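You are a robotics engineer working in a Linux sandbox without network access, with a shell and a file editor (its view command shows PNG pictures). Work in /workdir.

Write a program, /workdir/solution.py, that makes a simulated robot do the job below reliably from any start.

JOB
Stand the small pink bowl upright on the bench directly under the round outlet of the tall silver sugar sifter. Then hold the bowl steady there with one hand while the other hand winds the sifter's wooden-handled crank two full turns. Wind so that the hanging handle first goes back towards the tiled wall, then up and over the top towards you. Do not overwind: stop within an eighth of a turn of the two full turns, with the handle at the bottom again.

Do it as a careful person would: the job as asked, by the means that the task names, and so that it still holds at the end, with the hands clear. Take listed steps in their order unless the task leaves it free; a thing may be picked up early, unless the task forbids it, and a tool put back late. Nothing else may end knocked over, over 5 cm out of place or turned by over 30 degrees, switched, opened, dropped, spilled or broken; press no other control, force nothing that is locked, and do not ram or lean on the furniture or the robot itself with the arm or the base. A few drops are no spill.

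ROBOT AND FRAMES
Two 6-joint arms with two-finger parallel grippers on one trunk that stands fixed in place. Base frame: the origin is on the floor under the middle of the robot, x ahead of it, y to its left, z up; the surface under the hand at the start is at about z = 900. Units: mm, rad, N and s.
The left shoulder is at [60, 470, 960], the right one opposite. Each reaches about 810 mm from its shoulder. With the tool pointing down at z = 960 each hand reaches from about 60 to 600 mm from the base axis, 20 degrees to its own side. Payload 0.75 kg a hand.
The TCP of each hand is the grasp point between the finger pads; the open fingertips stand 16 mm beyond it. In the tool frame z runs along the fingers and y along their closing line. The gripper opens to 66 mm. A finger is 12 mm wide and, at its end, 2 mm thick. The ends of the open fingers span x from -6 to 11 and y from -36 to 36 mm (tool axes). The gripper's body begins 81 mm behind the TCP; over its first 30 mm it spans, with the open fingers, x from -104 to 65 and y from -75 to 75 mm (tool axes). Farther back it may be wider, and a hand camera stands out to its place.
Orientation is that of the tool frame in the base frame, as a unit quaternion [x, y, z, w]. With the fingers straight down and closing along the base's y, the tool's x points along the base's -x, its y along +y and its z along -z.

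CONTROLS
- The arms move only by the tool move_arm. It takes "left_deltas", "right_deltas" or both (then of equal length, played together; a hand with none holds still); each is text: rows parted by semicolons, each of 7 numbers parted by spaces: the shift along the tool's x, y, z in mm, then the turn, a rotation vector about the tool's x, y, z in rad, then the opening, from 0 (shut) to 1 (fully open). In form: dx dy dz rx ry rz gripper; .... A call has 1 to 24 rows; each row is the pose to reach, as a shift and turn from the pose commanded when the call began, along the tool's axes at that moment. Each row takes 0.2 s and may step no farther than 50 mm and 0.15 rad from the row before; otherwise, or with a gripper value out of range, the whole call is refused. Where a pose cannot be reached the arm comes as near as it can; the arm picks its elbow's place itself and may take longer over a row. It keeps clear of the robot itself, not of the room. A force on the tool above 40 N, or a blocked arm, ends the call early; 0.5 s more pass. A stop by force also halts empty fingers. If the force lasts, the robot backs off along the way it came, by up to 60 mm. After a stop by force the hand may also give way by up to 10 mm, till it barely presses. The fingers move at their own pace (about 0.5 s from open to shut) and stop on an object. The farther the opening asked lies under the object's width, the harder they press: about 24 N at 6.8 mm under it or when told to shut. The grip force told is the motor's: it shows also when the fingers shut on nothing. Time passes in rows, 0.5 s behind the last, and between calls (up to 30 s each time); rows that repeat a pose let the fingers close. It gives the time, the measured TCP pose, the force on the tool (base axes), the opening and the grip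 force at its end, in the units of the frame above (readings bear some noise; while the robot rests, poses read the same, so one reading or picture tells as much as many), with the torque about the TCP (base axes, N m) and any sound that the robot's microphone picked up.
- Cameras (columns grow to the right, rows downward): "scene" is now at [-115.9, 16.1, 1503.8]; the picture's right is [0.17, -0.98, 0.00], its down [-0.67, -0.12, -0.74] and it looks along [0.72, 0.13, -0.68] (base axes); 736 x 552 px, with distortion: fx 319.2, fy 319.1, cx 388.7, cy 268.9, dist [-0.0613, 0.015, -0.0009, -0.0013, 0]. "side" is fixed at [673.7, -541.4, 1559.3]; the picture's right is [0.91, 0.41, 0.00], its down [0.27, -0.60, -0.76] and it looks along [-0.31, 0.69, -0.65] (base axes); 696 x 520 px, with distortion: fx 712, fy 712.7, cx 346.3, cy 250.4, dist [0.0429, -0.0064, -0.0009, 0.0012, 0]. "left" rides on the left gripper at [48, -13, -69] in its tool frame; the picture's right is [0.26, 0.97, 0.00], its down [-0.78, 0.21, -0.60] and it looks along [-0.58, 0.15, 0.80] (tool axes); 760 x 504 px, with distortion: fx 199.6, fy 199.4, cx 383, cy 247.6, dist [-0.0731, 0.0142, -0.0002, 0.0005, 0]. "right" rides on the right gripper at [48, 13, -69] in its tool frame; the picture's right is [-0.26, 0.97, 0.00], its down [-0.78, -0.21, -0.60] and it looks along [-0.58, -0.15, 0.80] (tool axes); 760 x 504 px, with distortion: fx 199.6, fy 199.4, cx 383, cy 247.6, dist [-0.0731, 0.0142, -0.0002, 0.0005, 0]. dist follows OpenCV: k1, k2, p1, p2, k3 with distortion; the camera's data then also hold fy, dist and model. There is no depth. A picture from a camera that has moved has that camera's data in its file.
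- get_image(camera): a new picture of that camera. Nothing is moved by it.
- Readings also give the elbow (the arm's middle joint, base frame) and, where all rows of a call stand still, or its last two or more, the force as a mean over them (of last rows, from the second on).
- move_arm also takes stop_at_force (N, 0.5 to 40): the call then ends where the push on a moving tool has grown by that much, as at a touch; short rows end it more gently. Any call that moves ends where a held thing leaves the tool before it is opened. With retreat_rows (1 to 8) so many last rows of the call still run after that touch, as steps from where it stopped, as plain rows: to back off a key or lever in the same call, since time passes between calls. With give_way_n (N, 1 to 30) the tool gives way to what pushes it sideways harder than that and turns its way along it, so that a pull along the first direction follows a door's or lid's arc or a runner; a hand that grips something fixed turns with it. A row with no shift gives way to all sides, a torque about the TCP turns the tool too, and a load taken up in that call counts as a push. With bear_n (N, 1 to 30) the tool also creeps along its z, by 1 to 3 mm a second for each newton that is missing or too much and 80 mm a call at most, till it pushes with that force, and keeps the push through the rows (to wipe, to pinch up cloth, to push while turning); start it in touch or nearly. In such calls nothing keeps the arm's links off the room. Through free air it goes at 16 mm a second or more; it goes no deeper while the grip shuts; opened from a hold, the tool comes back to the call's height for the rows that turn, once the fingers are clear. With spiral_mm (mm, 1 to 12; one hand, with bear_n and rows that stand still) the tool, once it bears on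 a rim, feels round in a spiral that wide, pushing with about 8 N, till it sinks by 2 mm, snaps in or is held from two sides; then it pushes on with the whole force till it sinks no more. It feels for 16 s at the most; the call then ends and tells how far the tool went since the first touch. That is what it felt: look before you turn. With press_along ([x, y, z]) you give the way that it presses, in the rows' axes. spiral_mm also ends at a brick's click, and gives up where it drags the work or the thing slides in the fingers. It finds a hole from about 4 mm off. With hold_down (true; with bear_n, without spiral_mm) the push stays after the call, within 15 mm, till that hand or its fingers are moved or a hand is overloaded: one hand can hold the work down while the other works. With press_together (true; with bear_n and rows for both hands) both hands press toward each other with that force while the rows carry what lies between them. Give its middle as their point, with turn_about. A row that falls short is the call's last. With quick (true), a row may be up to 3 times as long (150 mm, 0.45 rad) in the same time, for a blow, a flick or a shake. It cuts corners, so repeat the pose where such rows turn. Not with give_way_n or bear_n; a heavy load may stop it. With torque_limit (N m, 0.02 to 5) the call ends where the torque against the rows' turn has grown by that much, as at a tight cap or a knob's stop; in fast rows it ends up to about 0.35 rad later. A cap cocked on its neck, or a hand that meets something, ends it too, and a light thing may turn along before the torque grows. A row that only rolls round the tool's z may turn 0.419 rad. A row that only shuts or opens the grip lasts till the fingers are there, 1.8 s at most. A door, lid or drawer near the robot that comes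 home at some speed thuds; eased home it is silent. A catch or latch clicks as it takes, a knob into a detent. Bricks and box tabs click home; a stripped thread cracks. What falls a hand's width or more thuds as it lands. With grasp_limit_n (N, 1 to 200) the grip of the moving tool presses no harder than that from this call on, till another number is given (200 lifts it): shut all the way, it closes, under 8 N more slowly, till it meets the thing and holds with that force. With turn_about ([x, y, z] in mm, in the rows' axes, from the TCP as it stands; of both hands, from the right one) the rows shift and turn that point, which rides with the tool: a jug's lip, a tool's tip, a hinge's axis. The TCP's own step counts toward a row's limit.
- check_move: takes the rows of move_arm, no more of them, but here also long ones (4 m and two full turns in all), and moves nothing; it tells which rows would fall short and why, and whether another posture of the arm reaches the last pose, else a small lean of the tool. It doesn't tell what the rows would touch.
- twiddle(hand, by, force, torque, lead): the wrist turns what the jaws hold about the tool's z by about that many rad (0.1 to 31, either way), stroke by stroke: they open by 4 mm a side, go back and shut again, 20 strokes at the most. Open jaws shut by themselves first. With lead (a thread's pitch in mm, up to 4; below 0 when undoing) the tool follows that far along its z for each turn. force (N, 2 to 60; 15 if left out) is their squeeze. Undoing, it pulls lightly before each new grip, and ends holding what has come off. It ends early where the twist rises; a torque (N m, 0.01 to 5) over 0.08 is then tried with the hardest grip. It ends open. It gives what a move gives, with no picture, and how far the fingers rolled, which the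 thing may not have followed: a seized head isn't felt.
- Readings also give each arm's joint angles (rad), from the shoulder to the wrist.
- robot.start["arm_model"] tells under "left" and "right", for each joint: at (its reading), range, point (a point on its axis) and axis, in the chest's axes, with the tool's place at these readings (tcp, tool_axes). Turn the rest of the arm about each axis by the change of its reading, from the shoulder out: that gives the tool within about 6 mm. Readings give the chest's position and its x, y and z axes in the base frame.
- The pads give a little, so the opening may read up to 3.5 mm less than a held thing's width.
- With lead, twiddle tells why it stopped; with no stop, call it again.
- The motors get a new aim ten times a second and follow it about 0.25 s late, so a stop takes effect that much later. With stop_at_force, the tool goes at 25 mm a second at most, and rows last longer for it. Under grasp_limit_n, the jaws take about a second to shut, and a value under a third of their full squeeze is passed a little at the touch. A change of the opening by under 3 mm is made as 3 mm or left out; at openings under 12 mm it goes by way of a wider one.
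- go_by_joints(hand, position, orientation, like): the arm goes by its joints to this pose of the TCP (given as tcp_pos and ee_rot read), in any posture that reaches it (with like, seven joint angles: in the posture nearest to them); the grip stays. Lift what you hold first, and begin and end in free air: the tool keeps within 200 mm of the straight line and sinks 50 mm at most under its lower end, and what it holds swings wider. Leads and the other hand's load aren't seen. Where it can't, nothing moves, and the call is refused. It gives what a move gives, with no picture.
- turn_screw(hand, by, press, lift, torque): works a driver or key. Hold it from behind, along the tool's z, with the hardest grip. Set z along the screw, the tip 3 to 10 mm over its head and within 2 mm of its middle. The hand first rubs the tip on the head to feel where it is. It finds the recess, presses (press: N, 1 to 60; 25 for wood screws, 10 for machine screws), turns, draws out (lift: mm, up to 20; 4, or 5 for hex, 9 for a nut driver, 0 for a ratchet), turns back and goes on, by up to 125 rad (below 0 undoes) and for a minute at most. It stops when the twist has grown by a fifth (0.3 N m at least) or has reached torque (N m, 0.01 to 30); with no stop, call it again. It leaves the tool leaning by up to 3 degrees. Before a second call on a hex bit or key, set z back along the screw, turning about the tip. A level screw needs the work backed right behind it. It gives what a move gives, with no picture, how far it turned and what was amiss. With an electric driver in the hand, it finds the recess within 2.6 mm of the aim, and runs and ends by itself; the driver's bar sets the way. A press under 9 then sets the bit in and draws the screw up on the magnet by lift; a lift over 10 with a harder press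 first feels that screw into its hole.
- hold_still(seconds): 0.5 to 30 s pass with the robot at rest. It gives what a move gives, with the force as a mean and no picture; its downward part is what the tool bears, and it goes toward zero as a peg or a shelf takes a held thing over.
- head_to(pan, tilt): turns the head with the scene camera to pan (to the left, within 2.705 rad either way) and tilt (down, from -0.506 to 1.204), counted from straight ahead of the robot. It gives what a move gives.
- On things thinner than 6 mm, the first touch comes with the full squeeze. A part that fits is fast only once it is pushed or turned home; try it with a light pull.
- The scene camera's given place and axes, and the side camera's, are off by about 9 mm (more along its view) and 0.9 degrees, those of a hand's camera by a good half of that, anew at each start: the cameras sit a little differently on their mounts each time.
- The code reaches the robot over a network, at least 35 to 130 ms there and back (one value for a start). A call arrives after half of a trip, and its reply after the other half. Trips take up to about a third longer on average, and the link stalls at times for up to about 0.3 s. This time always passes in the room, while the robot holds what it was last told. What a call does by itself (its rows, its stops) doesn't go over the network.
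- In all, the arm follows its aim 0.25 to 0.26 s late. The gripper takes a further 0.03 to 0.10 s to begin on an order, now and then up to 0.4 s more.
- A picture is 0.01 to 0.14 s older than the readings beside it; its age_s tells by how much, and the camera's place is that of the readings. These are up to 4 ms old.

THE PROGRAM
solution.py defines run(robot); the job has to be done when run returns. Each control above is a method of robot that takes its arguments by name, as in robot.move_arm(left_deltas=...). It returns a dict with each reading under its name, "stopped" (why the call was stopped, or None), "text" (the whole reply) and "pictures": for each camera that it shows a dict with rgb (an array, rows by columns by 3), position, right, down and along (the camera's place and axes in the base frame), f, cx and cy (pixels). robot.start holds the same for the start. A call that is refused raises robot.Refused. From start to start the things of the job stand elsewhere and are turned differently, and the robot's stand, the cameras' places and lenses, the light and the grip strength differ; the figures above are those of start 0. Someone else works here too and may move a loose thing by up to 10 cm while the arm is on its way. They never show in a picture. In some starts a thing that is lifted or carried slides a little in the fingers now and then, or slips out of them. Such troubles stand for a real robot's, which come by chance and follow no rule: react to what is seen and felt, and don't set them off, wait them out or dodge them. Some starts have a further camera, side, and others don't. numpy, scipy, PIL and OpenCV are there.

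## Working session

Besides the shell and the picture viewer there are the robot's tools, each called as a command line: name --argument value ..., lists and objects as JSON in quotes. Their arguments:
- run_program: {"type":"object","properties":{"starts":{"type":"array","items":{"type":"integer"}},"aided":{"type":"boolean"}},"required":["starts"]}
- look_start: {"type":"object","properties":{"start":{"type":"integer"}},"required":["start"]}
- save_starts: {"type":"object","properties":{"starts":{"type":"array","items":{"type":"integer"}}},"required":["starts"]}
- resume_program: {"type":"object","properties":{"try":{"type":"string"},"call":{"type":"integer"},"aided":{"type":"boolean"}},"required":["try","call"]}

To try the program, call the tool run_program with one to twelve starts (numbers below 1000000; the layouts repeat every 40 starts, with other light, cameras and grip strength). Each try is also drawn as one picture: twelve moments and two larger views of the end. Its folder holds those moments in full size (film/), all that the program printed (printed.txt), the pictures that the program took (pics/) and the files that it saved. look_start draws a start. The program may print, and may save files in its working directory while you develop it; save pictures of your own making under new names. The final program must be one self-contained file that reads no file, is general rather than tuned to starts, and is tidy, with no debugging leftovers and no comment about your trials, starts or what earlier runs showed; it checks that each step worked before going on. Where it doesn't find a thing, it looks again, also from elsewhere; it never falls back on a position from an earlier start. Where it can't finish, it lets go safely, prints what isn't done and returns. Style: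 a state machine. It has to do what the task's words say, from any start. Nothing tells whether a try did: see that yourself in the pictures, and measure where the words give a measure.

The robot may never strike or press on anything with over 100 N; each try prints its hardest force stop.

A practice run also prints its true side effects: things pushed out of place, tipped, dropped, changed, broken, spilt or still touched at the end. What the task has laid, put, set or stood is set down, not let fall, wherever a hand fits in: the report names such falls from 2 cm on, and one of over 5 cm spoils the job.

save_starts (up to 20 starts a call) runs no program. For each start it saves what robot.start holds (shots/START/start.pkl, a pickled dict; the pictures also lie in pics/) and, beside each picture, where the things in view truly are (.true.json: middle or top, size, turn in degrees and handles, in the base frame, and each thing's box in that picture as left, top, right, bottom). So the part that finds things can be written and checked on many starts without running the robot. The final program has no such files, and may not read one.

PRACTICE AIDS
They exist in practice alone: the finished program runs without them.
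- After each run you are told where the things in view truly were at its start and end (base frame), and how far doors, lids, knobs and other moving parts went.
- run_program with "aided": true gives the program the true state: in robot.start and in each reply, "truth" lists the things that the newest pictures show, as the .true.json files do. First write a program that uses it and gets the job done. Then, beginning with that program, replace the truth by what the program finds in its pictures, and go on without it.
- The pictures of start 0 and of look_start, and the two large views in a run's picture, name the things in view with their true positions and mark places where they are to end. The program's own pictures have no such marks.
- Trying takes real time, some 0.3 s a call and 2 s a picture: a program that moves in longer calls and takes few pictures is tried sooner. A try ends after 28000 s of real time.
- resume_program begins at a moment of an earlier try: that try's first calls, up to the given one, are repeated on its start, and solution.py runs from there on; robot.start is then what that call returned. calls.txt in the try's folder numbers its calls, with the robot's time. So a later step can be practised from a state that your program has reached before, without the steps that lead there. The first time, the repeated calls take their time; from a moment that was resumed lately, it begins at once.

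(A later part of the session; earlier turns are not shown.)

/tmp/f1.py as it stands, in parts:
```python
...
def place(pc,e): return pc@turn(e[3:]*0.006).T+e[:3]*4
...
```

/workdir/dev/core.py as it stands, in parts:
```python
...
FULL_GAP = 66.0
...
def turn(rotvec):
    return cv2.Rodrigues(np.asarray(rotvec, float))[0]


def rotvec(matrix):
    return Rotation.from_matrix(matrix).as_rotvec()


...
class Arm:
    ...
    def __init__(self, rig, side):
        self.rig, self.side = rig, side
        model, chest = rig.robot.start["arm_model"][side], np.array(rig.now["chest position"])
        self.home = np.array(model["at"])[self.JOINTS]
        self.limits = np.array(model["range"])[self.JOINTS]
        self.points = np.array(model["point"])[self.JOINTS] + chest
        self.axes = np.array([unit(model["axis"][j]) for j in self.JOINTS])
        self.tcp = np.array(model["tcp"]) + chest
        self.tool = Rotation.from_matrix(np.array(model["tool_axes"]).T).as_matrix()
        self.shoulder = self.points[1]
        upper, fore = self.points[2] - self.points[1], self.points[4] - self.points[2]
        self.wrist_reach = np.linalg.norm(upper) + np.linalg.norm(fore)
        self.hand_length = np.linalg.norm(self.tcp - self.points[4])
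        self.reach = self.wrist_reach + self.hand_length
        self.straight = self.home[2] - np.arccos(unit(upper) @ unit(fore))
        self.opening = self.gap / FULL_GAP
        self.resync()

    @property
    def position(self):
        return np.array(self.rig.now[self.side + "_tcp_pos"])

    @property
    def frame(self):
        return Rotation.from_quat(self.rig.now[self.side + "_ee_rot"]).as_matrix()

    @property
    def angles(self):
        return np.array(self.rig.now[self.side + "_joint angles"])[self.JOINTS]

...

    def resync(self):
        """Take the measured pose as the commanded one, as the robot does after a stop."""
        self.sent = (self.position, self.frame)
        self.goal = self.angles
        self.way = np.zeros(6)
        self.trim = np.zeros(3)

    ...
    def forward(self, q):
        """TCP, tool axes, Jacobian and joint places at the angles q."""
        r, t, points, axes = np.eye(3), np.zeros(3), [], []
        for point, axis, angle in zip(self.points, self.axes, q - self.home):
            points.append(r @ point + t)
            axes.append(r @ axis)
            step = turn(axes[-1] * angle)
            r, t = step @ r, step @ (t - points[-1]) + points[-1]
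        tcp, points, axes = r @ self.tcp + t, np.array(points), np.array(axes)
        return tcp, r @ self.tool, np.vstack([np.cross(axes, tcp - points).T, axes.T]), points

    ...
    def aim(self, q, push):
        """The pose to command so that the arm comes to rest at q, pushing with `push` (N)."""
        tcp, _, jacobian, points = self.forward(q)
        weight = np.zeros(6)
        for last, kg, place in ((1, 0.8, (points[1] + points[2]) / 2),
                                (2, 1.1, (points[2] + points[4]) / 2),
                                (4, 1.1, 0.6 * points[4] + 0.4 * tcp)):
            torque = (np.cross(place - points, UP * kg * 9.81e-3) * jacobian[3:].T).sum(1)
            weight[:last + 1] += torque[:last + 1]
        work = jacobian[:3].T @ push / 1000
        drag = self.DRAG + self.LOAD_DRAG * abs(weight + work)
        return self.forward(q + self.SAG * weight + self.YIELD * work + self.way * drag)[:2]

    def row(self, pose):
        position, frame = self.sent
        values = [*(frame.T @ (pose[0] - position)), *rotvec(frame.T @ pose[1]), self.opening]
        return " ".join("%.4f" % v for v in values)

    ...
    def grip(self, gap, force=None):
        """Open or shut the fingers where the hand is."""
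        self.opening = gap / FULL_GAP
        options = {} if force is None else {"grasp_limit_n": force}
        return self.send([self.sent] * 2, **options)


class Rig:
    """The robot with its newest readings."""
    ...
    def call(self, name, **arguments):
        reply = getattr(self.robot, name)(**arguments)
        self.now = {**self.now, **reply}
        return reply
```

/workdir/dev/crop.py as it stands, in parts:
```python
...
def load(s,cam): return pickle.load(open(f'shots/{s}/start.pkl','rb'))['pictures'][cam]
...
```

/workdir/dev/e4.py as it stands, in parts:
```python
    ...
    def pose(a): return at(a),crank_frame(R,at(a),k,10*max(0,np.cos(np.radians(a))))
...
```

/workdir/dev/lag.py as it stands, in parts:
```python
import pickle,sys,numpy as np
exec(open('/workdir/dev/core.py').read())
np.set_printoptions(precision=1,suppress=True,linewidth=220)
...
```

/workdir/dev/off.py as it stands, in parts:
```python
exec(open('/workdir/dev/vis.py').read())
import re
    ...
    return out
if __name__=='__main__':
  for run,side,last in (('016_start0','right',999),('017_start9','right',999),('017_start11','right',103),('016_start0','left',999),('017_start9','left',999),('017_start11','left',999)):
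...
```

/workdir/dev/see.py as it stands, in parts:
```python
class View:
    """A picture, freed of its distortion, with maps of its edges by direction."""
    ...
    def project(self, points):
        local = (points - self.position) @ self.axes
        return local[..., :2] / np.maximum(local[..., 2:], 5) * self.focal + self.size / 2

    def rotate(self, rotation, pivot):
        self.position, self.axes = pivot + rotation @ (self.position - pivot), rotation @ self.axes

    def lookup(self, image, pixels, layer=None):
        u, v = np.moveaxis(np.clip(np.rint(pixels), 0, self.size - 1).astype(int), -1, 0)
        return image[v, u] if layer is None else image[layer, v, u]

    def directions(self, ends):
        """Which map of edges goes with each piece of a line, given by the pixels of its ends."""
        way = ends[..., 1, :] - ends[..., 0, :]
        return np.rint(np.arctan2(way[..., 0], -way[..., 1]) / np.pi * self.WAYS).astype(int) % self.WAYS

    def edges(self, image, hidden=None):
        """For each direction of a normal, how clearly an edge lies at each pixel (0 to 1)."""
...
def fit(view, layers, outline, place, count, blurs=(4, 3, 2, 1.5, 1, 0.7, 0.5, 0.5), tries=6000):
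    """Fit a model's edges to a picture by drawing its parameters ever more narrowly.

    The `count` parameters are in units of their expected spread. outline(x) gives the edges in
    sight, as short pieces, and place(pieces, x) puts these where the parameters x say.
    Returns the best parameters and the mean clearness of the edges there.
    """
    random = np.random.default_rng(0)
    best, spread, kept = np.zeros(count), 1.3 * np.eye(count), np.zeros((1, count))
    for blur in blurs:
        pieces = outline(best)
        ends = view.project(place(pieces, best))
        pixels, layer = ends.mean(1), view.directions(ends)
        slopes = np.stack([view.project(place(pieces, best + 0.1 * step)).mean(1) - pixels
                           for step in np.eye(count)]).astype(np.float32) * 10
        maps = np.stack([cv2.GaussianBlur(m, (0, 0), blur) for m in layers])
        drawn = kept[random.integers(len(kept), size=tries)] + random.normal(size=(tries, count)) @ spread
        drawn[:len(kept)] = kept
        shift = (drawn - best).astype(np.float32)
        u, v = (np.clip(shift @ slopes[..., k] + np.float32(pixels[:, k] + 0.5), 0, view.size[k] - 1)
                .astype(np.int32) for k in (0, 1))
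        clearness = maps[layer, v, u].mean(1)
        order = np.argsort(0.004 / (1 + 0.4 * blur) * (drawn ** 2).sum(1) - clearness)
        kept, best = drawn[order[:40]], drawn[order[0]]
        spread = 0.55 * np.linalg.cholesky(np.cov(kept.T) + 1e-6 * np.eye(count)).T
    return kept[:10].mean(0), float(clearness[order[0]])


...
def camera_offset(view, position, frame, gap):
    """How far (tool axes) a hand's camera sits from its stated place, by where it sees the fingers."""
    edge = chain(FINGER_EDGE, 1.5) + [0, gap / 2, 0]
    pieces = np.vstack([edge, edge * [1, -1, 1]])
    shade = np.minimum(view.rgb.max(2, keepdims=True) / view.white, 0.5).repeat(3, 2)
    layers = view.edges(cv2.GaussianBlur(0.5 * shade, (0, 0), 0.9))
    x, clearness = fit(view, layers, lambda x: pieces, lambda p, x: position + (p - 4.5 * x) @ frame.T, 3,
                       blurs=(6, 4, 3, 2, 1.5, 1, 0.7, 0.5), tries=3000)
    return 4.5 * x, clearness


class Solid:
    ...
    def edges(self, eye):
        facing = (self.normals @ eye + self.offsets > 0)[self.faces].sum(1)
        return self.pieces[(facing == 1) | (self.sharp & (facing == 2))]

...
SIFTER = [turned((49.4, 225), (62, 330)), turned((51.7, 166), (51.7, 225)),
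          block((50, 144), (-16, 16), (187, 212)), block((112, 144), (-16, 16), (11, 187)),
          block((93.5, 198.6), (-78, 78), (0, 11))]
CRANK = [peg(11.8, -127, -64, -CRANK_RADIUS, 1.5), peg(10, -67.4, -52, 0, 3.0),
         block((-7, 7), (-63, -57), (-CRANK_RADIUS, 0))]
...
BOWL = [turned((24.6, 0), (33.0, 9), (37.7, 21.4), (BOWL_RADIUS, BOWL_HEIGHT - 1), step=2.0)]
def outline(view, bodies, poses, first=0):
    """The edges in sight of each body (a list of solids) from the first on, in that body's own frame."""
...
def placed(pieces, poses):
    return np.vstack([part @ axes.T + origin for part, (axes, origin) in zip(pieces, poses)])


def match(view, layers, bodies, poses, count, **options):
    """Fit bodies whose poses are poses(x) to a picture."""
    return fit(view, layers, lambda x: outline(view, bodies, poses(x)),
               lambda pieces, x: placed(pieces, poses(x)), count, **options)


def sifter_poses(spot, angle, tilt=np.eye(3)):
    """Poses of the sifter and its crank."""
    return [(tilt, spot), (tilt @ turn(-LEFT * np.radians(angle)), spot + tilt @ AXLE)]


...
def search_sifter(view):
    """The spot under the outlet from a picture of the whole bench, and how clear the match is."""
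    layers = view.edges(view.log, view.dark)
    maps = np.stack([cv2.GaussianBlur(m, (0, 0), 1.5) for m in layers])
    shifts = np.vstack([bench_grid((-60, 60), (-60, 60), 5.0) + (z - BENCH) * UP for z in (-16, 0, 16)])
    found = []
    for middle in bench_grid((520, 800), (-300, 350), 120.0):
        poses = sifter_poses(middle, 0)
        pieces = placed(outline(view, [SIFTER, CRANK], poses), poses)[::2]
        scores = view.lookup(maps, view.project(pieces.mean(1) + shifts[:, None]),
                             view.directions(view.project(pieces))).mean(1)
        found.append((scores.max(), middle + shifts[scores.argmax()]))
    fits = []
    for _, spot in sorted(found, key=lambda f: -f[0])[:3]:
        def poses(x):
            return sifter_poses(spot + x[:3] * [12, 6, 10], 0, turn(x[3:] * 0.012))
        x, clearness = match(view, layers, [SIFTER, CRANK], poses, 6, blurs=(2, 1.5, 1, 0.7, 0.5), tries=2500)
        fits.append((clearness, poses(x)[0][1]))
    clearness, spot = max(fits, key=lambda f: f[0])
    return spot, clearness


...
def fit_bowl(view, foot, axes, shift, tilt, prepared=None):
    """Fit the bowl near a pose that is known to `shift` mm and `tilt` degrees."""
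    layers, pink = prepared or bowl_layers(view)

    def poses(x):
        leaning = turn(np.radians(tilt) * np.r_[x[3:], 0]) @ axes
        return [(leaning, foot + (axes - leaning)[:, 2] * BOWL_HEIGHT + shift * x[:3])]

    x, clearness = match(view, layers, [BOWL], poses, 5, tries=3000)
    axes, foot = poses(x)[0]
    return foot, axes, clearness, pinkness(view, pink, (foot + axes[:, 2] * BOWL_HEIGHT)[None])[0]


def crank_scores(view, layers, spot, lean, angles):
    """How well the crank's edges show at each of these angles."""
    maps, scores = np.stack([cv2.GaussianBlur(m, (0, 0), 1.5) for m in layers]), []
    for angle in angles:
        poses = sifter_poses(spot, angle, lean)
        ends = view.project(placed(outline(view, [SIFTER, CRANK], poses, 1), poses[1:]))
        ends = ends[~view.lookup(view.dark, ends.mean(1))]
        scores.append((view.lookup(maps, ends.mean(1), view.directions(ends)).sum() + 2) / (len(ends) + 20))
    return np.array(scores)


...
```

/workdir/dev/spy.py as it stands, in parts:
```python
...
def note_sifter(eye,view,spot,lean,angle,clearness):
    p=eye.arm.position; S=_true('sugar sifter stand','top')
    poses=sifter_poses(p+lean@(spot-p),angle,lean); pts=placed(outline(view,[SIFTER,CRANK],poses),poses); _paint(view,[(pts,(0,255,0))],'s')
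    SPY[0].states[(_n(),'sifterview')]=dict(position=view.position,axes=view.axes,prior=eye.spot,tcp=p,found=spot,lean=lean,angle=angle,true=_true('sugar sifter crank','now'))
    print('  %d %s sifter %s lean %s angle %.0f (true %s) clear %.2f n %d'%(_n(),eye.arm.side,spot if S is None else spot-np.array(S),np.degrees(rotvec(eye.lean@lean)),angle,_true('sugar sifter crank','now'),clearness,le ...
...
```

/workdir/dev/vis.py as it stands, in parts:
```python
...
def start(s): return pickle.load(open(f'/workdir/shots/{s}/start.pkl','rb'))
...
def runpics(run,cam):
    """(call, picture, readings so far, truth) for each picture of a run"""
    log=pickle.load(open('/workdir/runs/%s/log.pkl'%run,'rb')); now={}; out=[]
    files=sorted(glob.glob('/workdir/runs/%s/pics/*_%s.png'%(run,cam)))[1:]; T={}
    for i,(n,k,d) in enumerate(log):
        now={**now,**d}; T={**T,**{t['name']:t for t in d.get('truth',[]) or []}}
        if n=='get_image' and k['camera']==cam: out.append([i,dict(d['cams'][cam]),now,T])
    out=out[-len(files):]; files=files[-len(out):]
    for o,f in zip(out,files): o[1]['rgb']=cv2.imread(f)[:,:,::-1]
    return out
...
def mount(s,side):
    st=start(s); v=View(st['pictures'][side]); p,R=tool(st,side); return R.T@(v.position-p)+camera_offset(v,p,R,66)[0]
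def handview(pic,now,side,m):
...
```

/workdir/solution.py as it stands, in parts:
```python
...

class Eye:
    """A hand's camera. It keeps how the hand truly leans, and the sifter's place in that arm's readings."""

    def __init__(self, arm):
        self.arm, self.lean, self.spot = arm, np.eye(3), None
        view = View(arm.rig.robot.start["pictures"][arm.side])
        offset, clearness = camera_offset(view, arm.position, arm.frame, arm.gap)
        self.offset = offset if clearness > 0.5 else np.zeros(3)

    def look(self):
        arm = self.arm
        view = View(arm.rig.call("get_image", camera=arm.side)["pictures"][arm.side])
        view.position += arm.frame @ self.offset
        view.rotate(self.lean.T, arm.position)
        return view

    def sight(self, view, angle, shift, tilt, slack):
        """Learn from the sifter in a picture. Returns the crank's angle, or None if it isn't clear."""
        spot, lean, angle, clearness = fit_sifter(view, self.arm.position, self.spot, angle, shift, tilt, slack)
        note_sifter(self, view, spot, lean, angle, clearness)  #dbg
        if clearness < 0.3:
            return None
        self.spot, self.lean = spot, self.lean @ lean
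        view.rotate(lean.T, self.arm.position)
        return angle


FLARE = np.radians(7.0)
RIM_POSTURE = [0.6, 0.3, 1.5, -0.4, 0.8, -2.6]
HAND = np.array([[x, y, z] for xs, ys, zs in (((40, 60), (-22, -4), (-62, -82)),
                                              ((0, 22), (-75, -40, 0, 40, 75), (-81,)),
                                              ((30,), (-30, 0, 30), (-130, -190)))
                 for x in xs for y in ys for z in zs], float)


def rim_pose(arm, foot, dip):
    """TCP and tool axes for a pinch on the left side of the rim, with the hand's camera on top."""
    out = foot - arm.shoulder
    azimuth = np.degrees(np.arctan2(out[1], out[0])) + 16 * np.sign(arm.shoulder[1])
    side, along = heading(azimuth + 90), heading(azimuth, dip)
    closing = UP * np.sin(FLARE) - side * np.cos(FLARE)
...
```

View /workdir/start0/pics/000_side.png

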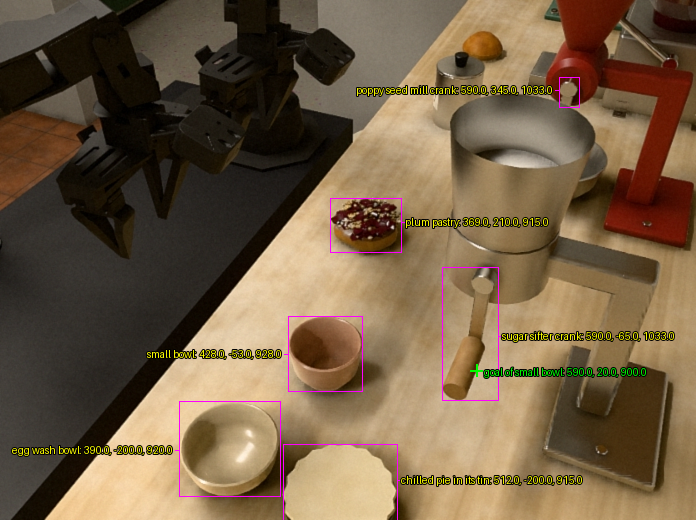

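```bash
cd /workdir; cp -r dev /tmp/dev_backup_0; python - <<'EOF'
import re
s=open('dev/core.py').read()
s=s.replace('''        self.opening = self.gap / FULL_GAP
        self.resync()

    @property
    def position(self):
        return np.array(self.rig.now[self.side + "_tcp_pos"])

    @property
    def frame(self):
        return Rotation.from_quat(self.rig.now[self.side + "_ee_rot"]).as_matrix()
''','''        self.offsets = np.zeros(6)
        self.opening = min(self.gap, FULL_GAP)
        self.resync()

    @property
    def reading(self):
        return (np.array(self.rig.now[self.side + "_tcp_pos"]),
                Rotation.from_quat(self.rig.now[self.side + "_ee_rot"]).as_matrix())

    @property
    def position(self):
        return self.truly(*self.reading)[0]

    @property
    def frame(self):
        return self.truly(*self.reading)[1]
''')
s=s.replace('''    def resync(self):
        """Take the measured pose as the commanded one, as the robot does after a stop."""
        self.sent = (self.position, self.frame)
''','''    def truly(self, position, axes):
        """Where a thing on the hand is, allowing for the joints' offsets, given where it is read to be."""
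        read, true = self.forward(self.angles - self.offsets), self.forward(self.angles)
        lean = true[1] @ read[1].T
        return true[0] + lean @ (position - read[0]), lean @ axes

    def resync(self):
        """Take the measured pose as the commanded one, as the robot does after a stop."""
        self.sent = self.reading
''')
s=s.replace('''        """TCP, tool axes, Jacobian and joint places at the angles q."""''','''        """TCP, tool axes, Jacobian and joint places when the joints read q."""''')
s=s.replace("zip(self.points, self.axes, q - self.home):","zip(self.points, self.axes, q + self.offsets - self.home):")
s=s.replace("return self.forward(q + self.SAG * weight + self.YIELD * work + self.way * drag)[:2]","return self.forward(q - self.offsets + self.SAG * weight + self.YIELD * work + self.way * drag)[:2]")
s=s.replace("*rotvec(frame.T @ pose[1]), self.opening]","*rotvec(frame.T @ pose[1]), self.opening / FULL_GAP]")
s=s.replace("        self.opening = gap / FULL_GAP\n","        self.opening = gap\n")
open('dev/core.py','w').write(s)

s=open('dev/see.py').read()
s=s.replace('''    def rotate(self, rotation, pivot):
        self.position, self.axes = pivot + rotation @ (self.position - pivot), rotation @ self.axes

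''','')
s=s.replace('''    Returns the best parameters and the mean clearness of the edges there.
''','''    Returns the best parameters, the mean clearness of the edges there and the covariance that is left.
''')
s=s.replace('''        pieces = outline(best)
        ends = view.project(place(pieces, best))
''','''        pieces = outline(best)
        ends = view.project(place(pieces, best))
        if len(ends) < 20:
            return best, 0.0, np.eye(count)
''')
s=s.replace('''    return kept[:10].mean(0), float(clearness[order[0]])
''','''    normals = (ends[:, 1] - ends[:, 0]) @ [[0, 1], [-1, 0]]
    effects = (slopes * normals).sum(2) / (np.linalg.norm(normals, axis=1) + 1e-6)
    knowledge = (effects * maps[layer, v[order[0]], u[order[0]]]) @ effects.T / 30
    return kept[:10].mean(0), float(clearness[order[0]]), np.linalg.inv(np.eye(count) + knowledge)
''')
s=s.replace('''    x, clearness = fit(view, layers, lambda x: pieces, lambda p, x: position + (p - 4.5 * x) @ frame.T, 3,
                       blurs=(6, 4, 3, 2, 1.5, 1, 0.7, 0.5), tries=3000)
    return 4.5 * x, clearness
''','''    x, clearness, _ = fit(view, layers, lambda x: pieces, lambda p, x: position + (p - 4.5 * x) @ frame.T, 3,
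                          blurs=(6, 4, 3, 2, 1.5, 1, 0.7, 0.5), tries=3000)
    return 4.5 * x if clearness > 0.5 else np.zeros(3)
''')
s=s.replace("x, clearness = match(view, layers, [SIFTER, CRANK], poses, 6, blurs=(2, 1.5, 1, 0.7, 0.5), tries=2500)","x, clearness, _ = match(view, layers, [SIFTER, CRANK], poses, 6, blurs=(2, 1.5, 1, 0.7, 0.5), tries=2500)")
s=s.replace("x, clearness = match(view, layers, [BOWL], poses, 5, tries=3000)","x, clearness, _ = match(view, layers, [BOWL], poses, 5, tries=3000)")
s=s[:s.index('def crank_scores')]+'''class Eye:
    """A hand's camera.

    From its pictures of the sifter it learns, as a Kalman filter, where the spot under the outlet
    is and by how much the arm's joints are off their readings.
    """

    JOINT_DOUBT = np.radians([1.2, 1.2, 1.5, 4.0, 2.0, 3.0])
    DRIFT = np.diag(np.r_[np.radians([0.1, 0.1, 0.1, 0.3, 0.2, 0.3]), 0.3, 0.3, 0.3] ** 2)
    PLAY = np.diag(np.r_[2.5, 2.5, 2.5, np.radians([0.9, 0.9, 0.9])] ** 2)

    def __init__(self, arm):
        self.arm = arm
        self.offset = camera_offset(View(arm.rig.robot.start["pictures"][arm.side]), *arm.reading, arm.gap)
        self.spot = self.seen = self.doubt = self.view = self.layers = None
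        self.lean = np.eye(3)

    def expect(self, spot, doubt):
        self.spot = self.seen = spot
        self.doubt = np.diag(np.r_[self.JOINT_DOUBT, doubt, doubt, doubt] ** 2)

    def look(self):
        arm = self.arm
        view = View(arm.rig.call("get_image", camera=arm.side)["pictures"][arm.side])
        view.position, view.axes = arm.truly(view.position + arm.reading[1] @ self.offset, view.axes)
        self.view, self.layers = view, view.edges(view.log, view.dark)
        return view

    def sight(self, angle, slack):
        """Fit the sifter in the newest picture, its crank near this angle. The angle found, or None."""
        arm, view, pivot = self.arm, self.view, self.arm.position
        effect = np.c_[-arm.forward(arm.angles)[2], np.eye(6, 3)]
        doubt = self.doubt + self.DRIFT
        expected = effect @ doubt @ effect.T + self.PLAY
        spread = np.linalg.cholesky(expected)

        def poses(x):
            shift, lean = spread[:3] @ x[:6], turn(spread[3:] @ x[:6])
            return sifter_poses(pivot + lean @ (self.spot + shift - pivot), angle + slack * x[6], lean)

        x, clearness, left = match(view, self.layers, [SIFTER, CRANK], poses, 7,
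                                   blurs=(5, 4, 3, 2.5, 2, 1.5, 1, 0.7, 0.5, 0.5), tries=8000)
        lean, seen = poses(x)[0]
        note_sifter(self, seen, lean, angle + slack * x[6], clearness, spread @ x[:6])  #dbg
        if clearness < 0.33 or len(outline(view, [SIFTER], [(lean, seen)])[0]) < 100:
            return None
        gain = doubt @ effect.T @ np.linalg.inv(expected)
        change, frame = gain @ spread @ x[:6], arm.frame
        self.doubt = doubt - gain @ (expected - spread @ left[:6, :6] @ spread.T) @ gain.T
        arm.offsets, self.spot = arm.offsets + change[:6], self.spot + change[6:]
        swing = arm.frame @ frame.T
        view.position, self.seen = (arm.position + swing @ (p - pivot) for p in (view.position, seen))
        view.axes, self.lean = swing @ view.axes, swing @ lean
        return angle + slack * x[6]

    def crank_scores(self, angles):
        """How well the crank's edges show in the newest picture at each of these angles."""
        view, scores = self.view, []
        maps = np.stack([cv2.GaussianBlur(m, (0, 0), 1.5) for m in self.layers])
        for angle in angles:
            poses = sifter_poses(self.seen, angle, self.lean)
            ends = view.project(placed(outline(view, [SIFTER, CRANK], poses, 1), poses[1:]))
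            ends = ends[~view.lookup(view.dark, ends.mean(1))]
            scores.append((view.lookup(maps, ends.mean(1), view.directions(ends)).sum() + 2) / (len(ends) + 20))
        return np.array(scores)
'''
open('dev/see.py','w').write(s)
s=open('dev/vis.py').read()
s=s.replace("camera_offset(v,p,R,66)[0]","camera_offset(v,p,R,66)")
open('dev/vis.py','w').write(s)
EOF
cat > dev/replay.py <<'EOF'
exec(open('/workdir/dev/vis.py').read())
class Fake:
    def __init__(s,st): s.start=st
LAST={}
def note_sifter(eye,seen,lean,angle,clearness,z): LAST.update(clear=clearness,z=z,angle=angle,n=len(outline(eye.view,[SIFTER],[(lean,seen)])[0]))
def replay(run,side,last=10**9,only=None):
    log=pickle.load(open('/workdir/runs/%s/log.pkl'%run,'rb')); st=dict(log[0][2]); st['pictures']={}
    for c in ('left','right'):
        j=json.load(open('/workdir/runs/%s/pics/000_%s.json'%(run,c))); j['rgb']=cv2.imread('/workdir/runs/%s/pics/000_%s.png'%(run,c))[:,:,::-1]; st['pictures'][c]=j
    rig=Rig(Fake(st)); arm=getattr(rig,side); eye=Eye(arm); pics=runpics(run,side)
    S=np.array(pics[0][3]['sugar sifter stand']['top']); eye.expect(S+[5,8,-4],10)
    for i,pic,now,T in pics:
        if i>last or (only and not only(i)): continue
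        rig.now=now; rig.call=lambda *a,**k:{'pictures':{side:pic}}
        eye.look(); tr=T['sugar sifter crank']['now']; t=time.time()
        a=eye.sight(tr+(5 if side=='right' else 0),7 if side=='right' else 1)
        z=LAST['z']
        print('%4d'%i,'z',z[:3],np.degrees(z[3:]),'clear %.2f n %3d'%(LAST['clear'],LAST['n']),'ang err %5.1f'%(LAST['angle']-tr),'crank %.2f'%(0 if a is None else eye.crank_scores([a])[0]),'off',np.degrees(arm.offsets),'spot',eye.spot-S,'res',eye.seen-eye.spot,np.degrees(rotvec(eye.lean)),'%.1fs'%(time.time()-t))
if __name__=='__main__':
    replay(sys.argv[1],sys.argv[2])
EOF
ls runs/017_start11/pics | head -8; export OMP_NUM_THREADS=1; (python dev/replay.py 017_start11 right > /tmp/r1.txt 2>&1 &) ; python dev/replay.py 017_start9 right; sleep 2; cat /tmp/r1.txt
```

```text
000_left.json
000_left.png
000_right.json
000_right.png
000_scene.json
000_scene.png
000_side.json
000_side.png
  80 z [-6.7 -8.5 -0.5] [ 1.8 -0.3  0.3] clear 0.56 n 196 ang err   2.6 crank 0.47 off [ 0.4  0.2 -0.1 -1.7  0.3  0.9] spot [-2.  -0.5 -8.1] res [-0.1  0.2  1.1] [ 0.4 -0.3  0.1] 0.6s
  82 z [ 1.8 -2.8 -0.2] [1.2 0.5 0.1] clear 0.57 n 251 ang err   1.7 crank 0.48 off [ 0.6  0.2 -0.2 -2.6  0.3  1.1] spot [-0.6 -2.3 -8.5] res [ 0.  -0.1  1.3] [0.5 0.  0.1] 0.7s
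  86 z [ 4.1 -3.1  3.1] [-0.5  0.5  0. ] clear 0.57 n 372 ang err   0.2 crank 0.42 off [ 1.   0.4 -0.2 -2.9 -0.3  1.6] spot [ 1.  -0.6 -7.9] res [ 0.3 -1.6  1.5] [-0.2  0.3  0.1] 0.7s
  88 z [ 2.5 -1.1  2. ] [-0.1  0.7  0.3] clear 0.51 n 395 ang err  -0.2 crank 0.47 off [ 1.   0.5 -0.2 -3.1 -0.5  1.6] spot [ 2.6 -0.8 -7.7] res [-0.7 -1.1  1.6] [-0.1  0.5  0.3] 1.4s
  90 z [ 1.5  0.  -1.5] [-0.  -0.1  0.3] clear 0.59 n 385 ang err   1.3 crank 0.50 off [ 1.   0.5 -0.2 -3.1 -0.6  1.6] spot [ 3.3 -1.2 -8. ] res [ 1.  -0.2 -0.9] [ 0.  -0.1  0.2] 1.5s
  92 z [2.1 0.6 0.8] [-0.4  0.3  0.5] clear 0.63 n 243 ang err   0.6 crank 0.46 off [ 0.9  0.5 -0.2 -3.  -0.8  1.5] spot [ 4.6 -1.7 -7.8] res [-0.2 -1.5  0.3] [-0.3  0.2  0.4] 0.7s
  94 z [0.5 0.2 0.5] [-0.1  0.2 -0.2] clear 0.58 n 209 ang err   0.4 crank 0.39 off [ 0.9  0.6 -0.2 -3.  -0.9  1.5] spot [ 4.6 -1.4 -7.8] res [-0.4  0.1  0.4] [-0.1  0.2 -0.1] 0.6s
  96 z [0.4 0.8 0.8] [ 0.   0.1 -0.2] clear 0.49 n 185 ang err   0.1 crank 0.40 off [ 0.9  0.6 -0.2 -3.  -1.   1.5] spot [ 4.6 -1.  -7.9] res [0.  0.7 0.5] [ 0.   0.1 -0.1] 0.8s
  98 z [0.2 0.5 1.2] [-0.3  0.7 -0.5] clear 0.50 n 102 ang err  -0.5 crank 0.42 off [ 0.9  0.6 -0.2 -3.1 -1.1  1.5] spot [ 4.3 -0.5 -7.4] res [-2.2 -1.2  0. ] [-0.3  0.6 -0.4] 1.2s
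 103 z [0.2 0.8 4. ] [-0.8  0.7 -0.1] clear 0.67 n  55 ang err  -1.4 crank 0.00 off [ 0.9  0.6 -0.2 -3.1 -1.1  1.5] spot [ 4.3 -0.5 -7.4] res [-2.2 -1.2  0. ] [-0.3  0.6 -0.4] 0.4s
 106 z [ 3.7  2.  -0.4] [ 0.3 -0.   0.5] clear 0.52 n 580 ang err   0.7 crank 0.46 off [ 0.9  0.3 -0.4 -3.3 -0.5  1.8] spot [ 4.7 -1.1 -3.8] res [0.4 2.4 0.5] [ 0.3 -0.   0.4] 1.2s
 110 z [ 0.1 -0.3  1.4] [-0.1  0.2  0.3] clear 0.45 n 499 ang err   0.3 crank 0.41 off [ 0.8  0.3 -0.4 -3.3 -0.6  1.8] spot [ 4.9 -1.6 -3.3] res [-1.3 -0.4  0.4] [-0.1  0.2  0.2] 1.1s
 115 z [ 0.3 -0.7  0.7] [ 0.2  0.1 -0. ] clear 0.47 n 575 ang err   0.4 crank 0.37 off [ 0.8  0.2 -0.3 -3.4 -0.6  1.8] spot [ 4.9 -1.8 -3.2] res [-0.3  0.4  0.9] [0.2 0.1 0. ] 1.1s
 117 z [ 0.4  0.4 -0. ] [0.1 0.1 0. ] clear 0.46 n 557 ang err   0.6 crank 0.37 off [ 0.8  0.2 -0.3 -3.4 -0.5  1.8] spot [ 4.9 -1.9 -3. ] res [0.  0.5 0.1] [0. 0. 0.] 0.9s
 121 z [-0.8 -1.2  4.6] [-0.4  0.7 -0.1] clear 0.36 n 457 ang err   2.4 crank 0.33 off [ 0.8  0.3 -0.3 -3.4 -0.6  1.7] spot [ 5.  -2.2 -1.9] res [-2.7 -2.4  1.1] [-0.4  0.6 -0. ] 0.9s
 123 z [-1.  -0.8 -0.1] [-0.2  0.2 -0.1] clear 0.42 n 369 ang err   0.2 crank 0.38 off [ 0.8  0.3 -0.3 -3.4 -0.7  1.6] spot [ 5.  -2.3 -1.7] res [-1.  -1.2 -0.5] [-0.2  0.1 -0.1] 1.0s
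 125 z [ 0.4 -0.5 -1.4] [ 0.2  0.1 -0. ] clear 0.52 n 329 ang err  -0.5 crank 0.46 off [ 0.9  0.2 -0.3 -3.4 -0.7  1.6] spot [ 4.9 -2.4 -1.8] res [ 0.1  0.2 -0.5] [ 0.2  0.1 -0. ] 0.7s
 127 z [-2.4 -0.5  0.7] [ 0.  -0.1 -0.1] clear 0.53 n 307 ang err   1.5 crank 0.44 off [ 0.8  0.3 -0.3 -3.4 -0.7  1.6] spot [ 4.7 -2.4 -1.5] res [-1.3 -0.6  0.5] [ 0.  -0.1 -0.1] 0.8s
 129 z [-1.1 -0.8 -0.3] [ 0.  -0.5 -0. ] clear 0.53 n 324 ang err   0.7 crank 0.45 off [ 0.8  0.3 -0.4 -3.4 -0.7  1.7] spot [ 4.4 -2.5 -1.4] res [-0.1 -0.5 -0.2] [ 0.1 -0.4 -0. ] 0.6s
 131 z [ 2.1 -0.6  0.9] [-0.2 -0.1  0.4] clear 0.51 n 370 ang err  -1.2 crank 0.42 off [ 0.9  0.3 -0.3 -3.3 -0.7  1.8] spot [ 4.7 -2.5 -1.5] res [ 0.8 -0.9  0.2] [-0.2  0.   0.4] 1.4s
 133 z [ 0.7 -0.4  0.7] [-0.1  0.5  0. ] clear 0.61 n 392 ang err  -1.0 crank 0.54 off [ 0.9  0.3 -0.3 -3.4 -0.8  1.7] spot [ 4.9 -2.4 -1.5] res [-0.8 -0.6  0.9] [-0.1  0.4  0.1] 1.7s
 135 z [-1.4  0.9  1.2] [-0.4 -0.3  0.4] clear 0.50 n 233 ang err   2.7 crank 0.34 off [ 0.8  0.3 -0.3 -3.2 -0.7  1.7] spot [ 5.  -2.7 -1.4] res [-1.  -1.4 -0.1] [-0.3 -0.1  0.3] 0.6s
 137 z [ 0.1  0.8 -2.1] [ 0.1 -0.  -0.2] clear 0.53 n 177 ang err   0.1 crank 0.43 off [ 0.8  0.3 -0.3 -3.2 -0.7  1.7] spot [ 4.8 -2.5 -1.6] res [ 0.7  1.7 -0.8] [ 0.2 -0.1 -0.2] 1.2s
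 142 z [0.9 1.  2.9] [-1.1 -0.4  0.2] clear 0.64 n  39 ang err  -1.1 crank 0.00 off [ 0.8  0.3 -0.3 -3.2 -0.7  1.7] spot [ 4.8 -2.5 -1.6] res [ 0.7  1.7 -0.8] [ 0.2 -0.1 -0.2] 0.9s
 144 z [ 0.1 -0.4 -1.1] [-0.3  0.3  0.1] clear 0.74 n  56 ang err  -0.2 crank 0.00 off [ 0.8  0.3 -0.3 -3.2 -0.7  1.7] spot [ 4.8 -2.5 -1.6] res [ 0.7  1.7 -0.8] [ 0.2 -0.1 -0.2] 1.0s
 148 z [ 0.7  1.  -0.8] [ 0.3 -0.4 -0.1] clear 0.46 n 135 ang err   0.7 crank 0.37 off [ 0.8  0.3 -0.3 -3.2 -0.8  1.8] spot [ 4.9 -2.4 -1.9] res [2.4 2.5 0.1] [ 0.3 -0.3 -0.1] 1.2s
 153 z [-0.5  1.9  3.1] [-1.1  1.2 -0.3] clear 0.74 n  53 ang err  -1.5 crank 0.00 off [ 0.8  0.3 -0.3 -3.2 -0.8  1.8] spot [ 4.9 -2.4 -1.9] res [2.4 2.5 0.1] [ 0.3 -0.3 -0.1] 0.6s
 156 z [ 1.6  0.6 -1.7] [0.6 0.1 0.1] clear 0.50 n 581 ang err   0.6 crank 0.44 off [ 0.8  0.2 -0.5 -3.3 -0.6  1.8] spot [ 5.2 -2.3 -1.6] res [0.4 2.6 0.4] [0.5 0.  0.1] 0.9s
 160 z [ 0.4 -0.1  4.1] [-0.2  0.8  0.4] clear 0.38 n 480 ang err   2.4 crank 0.32 off [ 0.8  0.2 -0.3 -3.4 -0.6  1.7] spot [ 5.2 -2.8 -0.7] res [-3.  -0.9  1.1] [-0.3  0.7  0.4] 0.9s
 162 z [-1.1 -0.3 -1.4] [-0.  -0.3 -0.1] clear 0.40 n 438 ang err  -0.4 crank 0.38 off [ 0.8  0.2 -0.3 -3.3 -0.7  1.7] spot [ 5.1 -2.7 -1.1] res [ 0.5 -0.3 -0.3] [ 0.1 -0.3 -0.2] 1.0s
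 164 z [-0.2 -0.5 -0.7] [-0.1  0.  -0.1] clear 0.48 n 343 ang err  -0.2 crank 0.39 off [ 0.8  0.2 -0.3 -3.3 -0.7  1.7] spot [ 5.  -2.7 -1.1] res [ 0.  -0.5 -0.5] [-0.  -0.  -0.1] 0.8s
 166 z [-2.6  0.   1.1] [ 0.3  0.2 -0.3] clear 0.53 n 310 ang err   1.7 crank 0.46 off [ 0.8  0.3 -0.4 -3.4 -0.8  1.6] spot [ 4.8 -2.7 -1.1] res [-1.3 -0.2  0.9] [ 0.2  0.  -0.3] 0.7s
 168 z [-2.  -0.7 -0.2] [ 0.2 -0.2 -0.1] clear 0.56 n 315 ang err   1.4 crank 0.46 off [ 0.8  0.3 -0.4 -3.4 -0.7  1.6] spot [ 4.6 -2.7 -0.9] res [-0.9 -0.4  0.2] [ 0.2 -0.2 -0.1] 0.9s
 173 z [-0.3 -0.5 -1.2] [-0.5 -0.4 -0.2] clear 0.54 n 215 ang err   0.6 crank 0.50 off [ 0.8  0.3 -0.4 -3.2 -0.8  1.6] spot [ 4.4 -2.6 -1.1] res [ 1.  -0.8 -1.5] [-0.3 -0.4 -0.2] 1.1s
  79 z [ -7.5 -12.4   5. ] [ 5.6  2.3 -1.1] clear 0.57 n 175 ang err   3.3 crank 0.43 off [ 1.2  0.1  0.1 -5.   0.3 -1.5] spot [-2.1 -4.6 -7.5] res [-0.3  0.1  2.4] [ 0.6 -0.1  0. ] 0.9s
  81 z [ 1.2 -3.9  3.7] [0.8 0.6 0.6] clear 0.55 n 255 ang err   1.7 crank 0.49 off [ 1.4  0.2  0.1 -5.8 -0.1 -1.3] spot [-0.1 -6.8 -6.4] res [-1.3 -0.8  2.3] [0.3 0.2 0.4] 0.9s
  85 z [ 4.2 -1.8  1.5] [-0.2  0.   0.3] clear 0.57 n 379 ang err   0.3 crank 0.43 off [ 1.7  0.3  0.  -6.1 -0.4 -0.8] spot [ 1.7 -5.3 -6.2] res [ 1.  -0.9  0.6] [-0.1 -0.   0.3] 0.6s
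  87 z [ 2.2 -0.9 -0.3] [-0.2 -0.1  0.2] clear 0.55 n 386 ang err   0.2 crank 0.50 off [ 1.8  0.4  0.  -6.2 -0.5 -0.6] spot [ 2.3 -4.8 -6.4] res [ 0.9 -0.7 -0.4] [-0.  -0.1  0.2] 0.7s
  89 z [ 2.4 -0.5 -1.8] [0.1 0.1 0. ] clear 0.60 n 346 ang err   0.8 crank 0.51 off [ 1.9  0.4  0.1 -6.4 -0.7 -0.5] spot [ 2.9 -4.3 -6.9] res [ 1.2  0.2 -0.7] [ 0.1 -0.   0.1] 0.7s
  91 z [ 4.8 -2.2  0. ] [-0.2  0.1 -0.5] clear 0.61 n 188 ang err   0.9 crank 0.46 off [ 2.1  0.4  0.  -6.7 -0.9 -0.2] spot [ 3.2 -3.  -6.9] res [ 3.1 -1.  -0. ] [-0.1 -0.  -0.2] 0.5s
  93 z [0.4 2.8 0.6] [-0.3  0.4  0.2] clear 0.54 n 139 ang err   0.2 crank 0.41 off [ 2.   0.5 -0.  -6.5 -1.  -0.3] spot [ 3.8 -3.  -6.8] res [-1.   0.7  0.4] [-0.2  0.3  0.1] 0.6s
  95 z [-0.2  1.6 -3.1] [ 0.8 -0.5 -0.2] clear 0.44 n 145 ang err  -2.2 crank 0.32 off [ 2.1  0.4  0.  -6.5 -1.  -0.3] spot [ 3.4 -2.3 -7.9] res [ 2.4  4.8 -0.4] [ 0.7 -0.4 -0.2] 0.6s
  97 z [1.8 1.8 1.7] [ 0.2 -0.3  0. ] clear 0.47 n 125 ang err  -0.3 crank 0.36 off [ 2.   0.6  0.1 -6.5 -1.2 -0.3] spot [ 4.  -1.9 -9.1] res [2.8 2.4 1.6] [ 0.2 -0.3  0.1] 0.6s
 102 z [0.8 2.1 5.4] [-1.4  0.7 -0.4] clear 0.68 n  57 ang err  -1.7 crank 0.00 off [ 2.   0.6  0.1 -6.5 -1.2 -0.3] spot [ 4.  -1.9 -9.1] res [2.8 2.4 1.6] [ 0.2 -0.3  0.1] 0.4s
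 105 z [ 1.9 -0.2  1.1] [0.3 0.2 0.1] clear 0.52 n 545 ang err  -0.2 crank 0.40 off [ 2.   0.4  0.1 -6.6 -1.  -0.3] spot [ 4.  -2.3 -7.2] res [-0.7  1.   1.3] [0.2 0.2 0.2] 1.0s
 112 z [ 1.2  0.7 -1.4] [0.3 0.  0.3] clear 0.52 n 538 ang err  -0.9 crank 0.37 off [ 2.   0.3  0.  -6.7 -0.9 -0.3] spot [ 4.3 -2.6 -6.8] res [0.1 1.8 0.3] [ 0.3 -0.   0.2] 1.4s
 114 z [ 1.5  0.2 -2.8] [0.2 0.2 0.4] clear 0.51 n 546 ang err  -0.8 crank 0.39 off [ 2.   0.2 -0.  -6.7 -0.8 -0.2] spot [ 4.6 -3.  -6.5] res [-0.5  1.3 -0.6] [0.3 0.1 0.4] 0.9s
 118 z [ 0.  -2.4  4.7] [0.3 0.5 0.4] clear 0.51 n 557 ang err   0.5 crank 0.45 off [ 2.   0.3  0.  -6.8 -0.9 -0.3] spot [ 5.1 -3.9 -6.1] res [-3.  -0.7  2.5] [0.1 0.5 0.4] 1.2s
 120 z [-0.3 -1.1  3.8] [ 0.5  0.6 -0.2] clear 0.42 n 502 ang err   1.3 crank 0.36 off [ 2.   0.4  0.  -6.9 -0.9 -0.5] spot [ 5.2 -4.1 -5.6] res [-1.8  0.2  2.3] [ 0.3  0.5 -0.1] 1.9s
 122 z [-0.9 -1.2  2.3] [-0.  -0.1  0.1] clear 0.49 n 351 ang err   1.3 crank 0.42 off [ 2.   0.5  0.  -6.9 -0.9 -0.5] spot [ 5.2 -4.4 -5.3] res [-0.8 -0.8  1.3] [-0.  -0.1  0.1] 1.5s
 127 z [ 0.2 -0.9 -2.3] [ 0.2  0.4 -0.3] clear 0.47 n 284 ang err   6.6 crank 0.14 off [ 2.   0.5  0.  -6.9 -1.  -0.6] spot [ 5.3 -4.4 -5.8] res [-0.3  0.1 -0.8] [ 0.2  0.2 -0.1] 0.9s
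 129 z [ 0.1  1.3 -0.7] [ 0.1 -0.  -0.1] clear 0.48 n 272 ang err   7.8 crank 0.14 off [ 2.   0.4  0.  -6.9 -0.9 -0.6] spot [ 5.2 -4.2 -5.9] res [ 0.6  0.7 -0.3] [ 0.  -0.  -0.1] 0.6s
 136 z [-0.1 -1.3 -2.4] [-0.2 -0.4  0. ] clear 0.43 n 200 ang err   4.0 crank 0.10 off [ 2.   0.4  0.  -6.8 -1.  -0.5] spot [ 5.2 -4.2 -6.7] res [ 0.8 -0.9 -1. ] [-0.  -0.4  0. ] 0.5s
 138 z [-1.1  0.9 -0.1] [ 0.4 -0.1 -0.4] clear 0.46 n 228 ang err   6.9 crank 0.12 off [ 2.   0.5  0.  -6.9 -0.9 -0.7] spot [ 5.1 -4.  -7.1] res [0.8 0.9 1. ] [ 0.3 -0.2 -0.3] 0.4s
 145 z [ 1.2 -0.  -1. ] [-0.7 -0.5  0.2] clear 0.43 n 189 ang err   4.9 crank 0.10 off [ 2.   0.4  0.  -6.6 -0.9 -0.5] spot [ 5.2 -4.  -7.2] res [ 1.1 -1.  -1.6] [-0.5 -0.3  0.2] 0.4s
 147 z [-0.9 -0.3 -1. ] [-0.1 -0.4  0.2] clear 0.39 n 247 ang err   1.5 crank 0.13 off [ 2.   0.4  0.  -6.6 -0.9 -0.4] spot [ 5.1 -4.  -7.7] res [-0.  -0.2 -0.1] [ 0.  -0.3  0.1] 0.5s
 151 z [-2.2 -2.6  0.6] [ 0.5 -0.2  0.4] clear 0.47 n 291 ang err   3.6 crank 0.10 off [ 2.   0.5  0.1 -6.7 -1.  -0.3] spot [ 4.9 -4.5 -7.6] res [-1.9 -0.6  1.2] [ 0.5 -0.2  0.3] 0.5s
 153 z [-0.8 -0.2 -0.4] [ 0.6 -0.3  0.3] clear 0.49 n 308 ang err   5.3 crank 0.10 off [ 2.   0.5  0.1 -6.8 -1.  -0.3] spot [ 4.8 -4.7 -7.8] res [-0.5  0.7  0.8] [ 0.5 -0.3  0.2] 0.5s
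 155 z [0.7 1.4 1.6] [0.1 0.1 0.5] clear 0.45 n 340 ang err   4.1 crank 0.10 off [ 1.9  0.5  0.2 -6.9 -1.1 -0.3] spot [ 5.3 -4.9 -8.1] res [-0.4  0.7  0.9] [0.  0.2 0.4] 0.5s
 157 z [ 0.   0.9 -0. ] [-0.5  0.5  0.2] clear 0.52 n 383 ang err   1.1 crank 0.12 off [ 1.9  0.5  0.1 -6.9 -1.2 -0.3] spot [ 5.6 -4.8 -7.9] res [-1.1 -0.5 -0.1] [-0.4  0.4  0.1] 0.6s
 159 z [ 0.   1.9 -1.5] [-0.5 -0.1 -0.2] clear 0.57 n 374 ang err   1.6 crank 0.15 off [ 1.9  0.5  0.1 -6.7 -1.2 -0.2] spot [ 5.6 -4.6 -7.9] res [ 0.8  0.4 -1.3] [-0.3 -0.1 -0.2] 0.6s
 161 z [ 2.8 -1.7  1.1] [-0.4  0.  -0.2] clear 0.66 n 285 ang err   9.5 crank 0.20 off [ 2.   0.6  0.1 -6.8 -1.3 -0. ] spot [ 5.9 -4.2 -8. ] res [ 1.7 -1.8  0.2] [-0.3  0.  -0. ] 0.5s
 163 z [-1.1  2.5  1. ] [-0.7 -0.4  0.8] clear 0.48 n 181 ang err   4.4 crank 0.19 off [ 1.8  0.6  0.  -6.4 -1.3 -0.2] spot [ 6.4 -4.7 -8. ] res [ 0.  -1.6 -0.4] [-0.5 -0.3  0.6] 0.4s
 165 z [0.6 1.6 2.4] [-1.1  0.9  0.5] clear 0.48 n 182 ang err   8.5 crank 0.23 off [ 1.8  0.8 -0.1 -6.2 -1.4 -0.5] spot [ 6.9 -4.9 -7.5] res [-3.4 -3.6  0.4] [-0.9  0.7  0.4] 0.4s
 167 z [-0.6  1.7  1.5] [ 0.2 -0.2 -0.4] clear 0.41 n 139 ang err  10.2 crank 0.24 off [ 1.8  0.8 -0.1 -6.2 -1.5 -0.3] spot [ 6.8 -4.5 -7.6] res [0.6 1.9 1.2] [ 0.2 -0.1 -0.3] 0.4s
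 172 z [0.9 0.7 0.7] [-0.4  0.1  0. ] clear 0.71 n  89 ang err   5.1 crank 0.00 off [ 1.8  0.8 -0.1 -6.2 -1.5 -0.3] spot [ 6.8 -4.5 -7.6] res [0.6 1.9 1.2] [ 0.2 -0.1 -0.3] 0.3s
 175 z [0.6 0.4 0.4] [ 0.5 -0.1  0.1] clear 0.46 n 529 ang err  -0.0 crank 0.29 off [ 1.8  0.8 -0.1 -6.3 -1.4 -0.4] spot [ 6.8 -4.4 -7.5] res [0.4 1.8 1.2] [ 0.3 -0.1  0.1] 0.8s
 182 z [ 0.8 -0.6 -0. ] [ 0.5  0.2 -0. ] clear 0.49 n 517 ang err   0.2 crank 0.35 off [ 1.8  0.8 -0.1 -6.3 -1.4 -0.5] spot [ 6.9 -4.5 -7.4] res [-0.4  1.6  1.4] [0.4 0.2 0. ] 0.8s
 184 z [ 0.2 -0.2 -0.2] [0.4 0.2 0. ] clear 0.49 n 528 ang err   0.9 crank 0.35 off [ 1.8  0.8 -0.1 -6.4 -1.4 -0.6] spot [ 7.  -4.6 -7.5] res [-0.6  1.3  0.9] [0.3 0.1 0.1] 0.8s
 191 z [-0.2 -0.4 -0.4] [ 0.3  0.  -0.1] clear 0.49 n 517 ang err   0.8 crank 0.37 off [ 1.8  0.8 -0.1 -6.4 -1.4 -0.7] spot [ 6.9 -4.5 -7.8] res [0.2 1.  0.6] [ 0.3 -0.  -0.1] 0.9s
 193 z [ 1.2 -0.1 -1.2] [-0.1  0.1  0.2] clear 0.47 n 529 ang err   1.1 crank 0.33 off [ 1.8  0.7 -0.1 -6.4 -1.4 -0.7] spot [ 7.1 -4.6 -7.6] res [-0.1 -0.1 -0.6] [-0.   0.1  0.2] 0.9s
 200 z [-0.5 -0.1  0.7] [ 0.2 -0.2  0.1] clear 0.49 n 516 ang err   0.4 crank 0.36 off [ 1.8  0.8 -0.1 -6.5 -1.3 -0.7] spot [ 7.  -4.6 -7.8] res [0.1 0.6 0.8] [ 0.2 -0.1  0. ] 1.2s
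```

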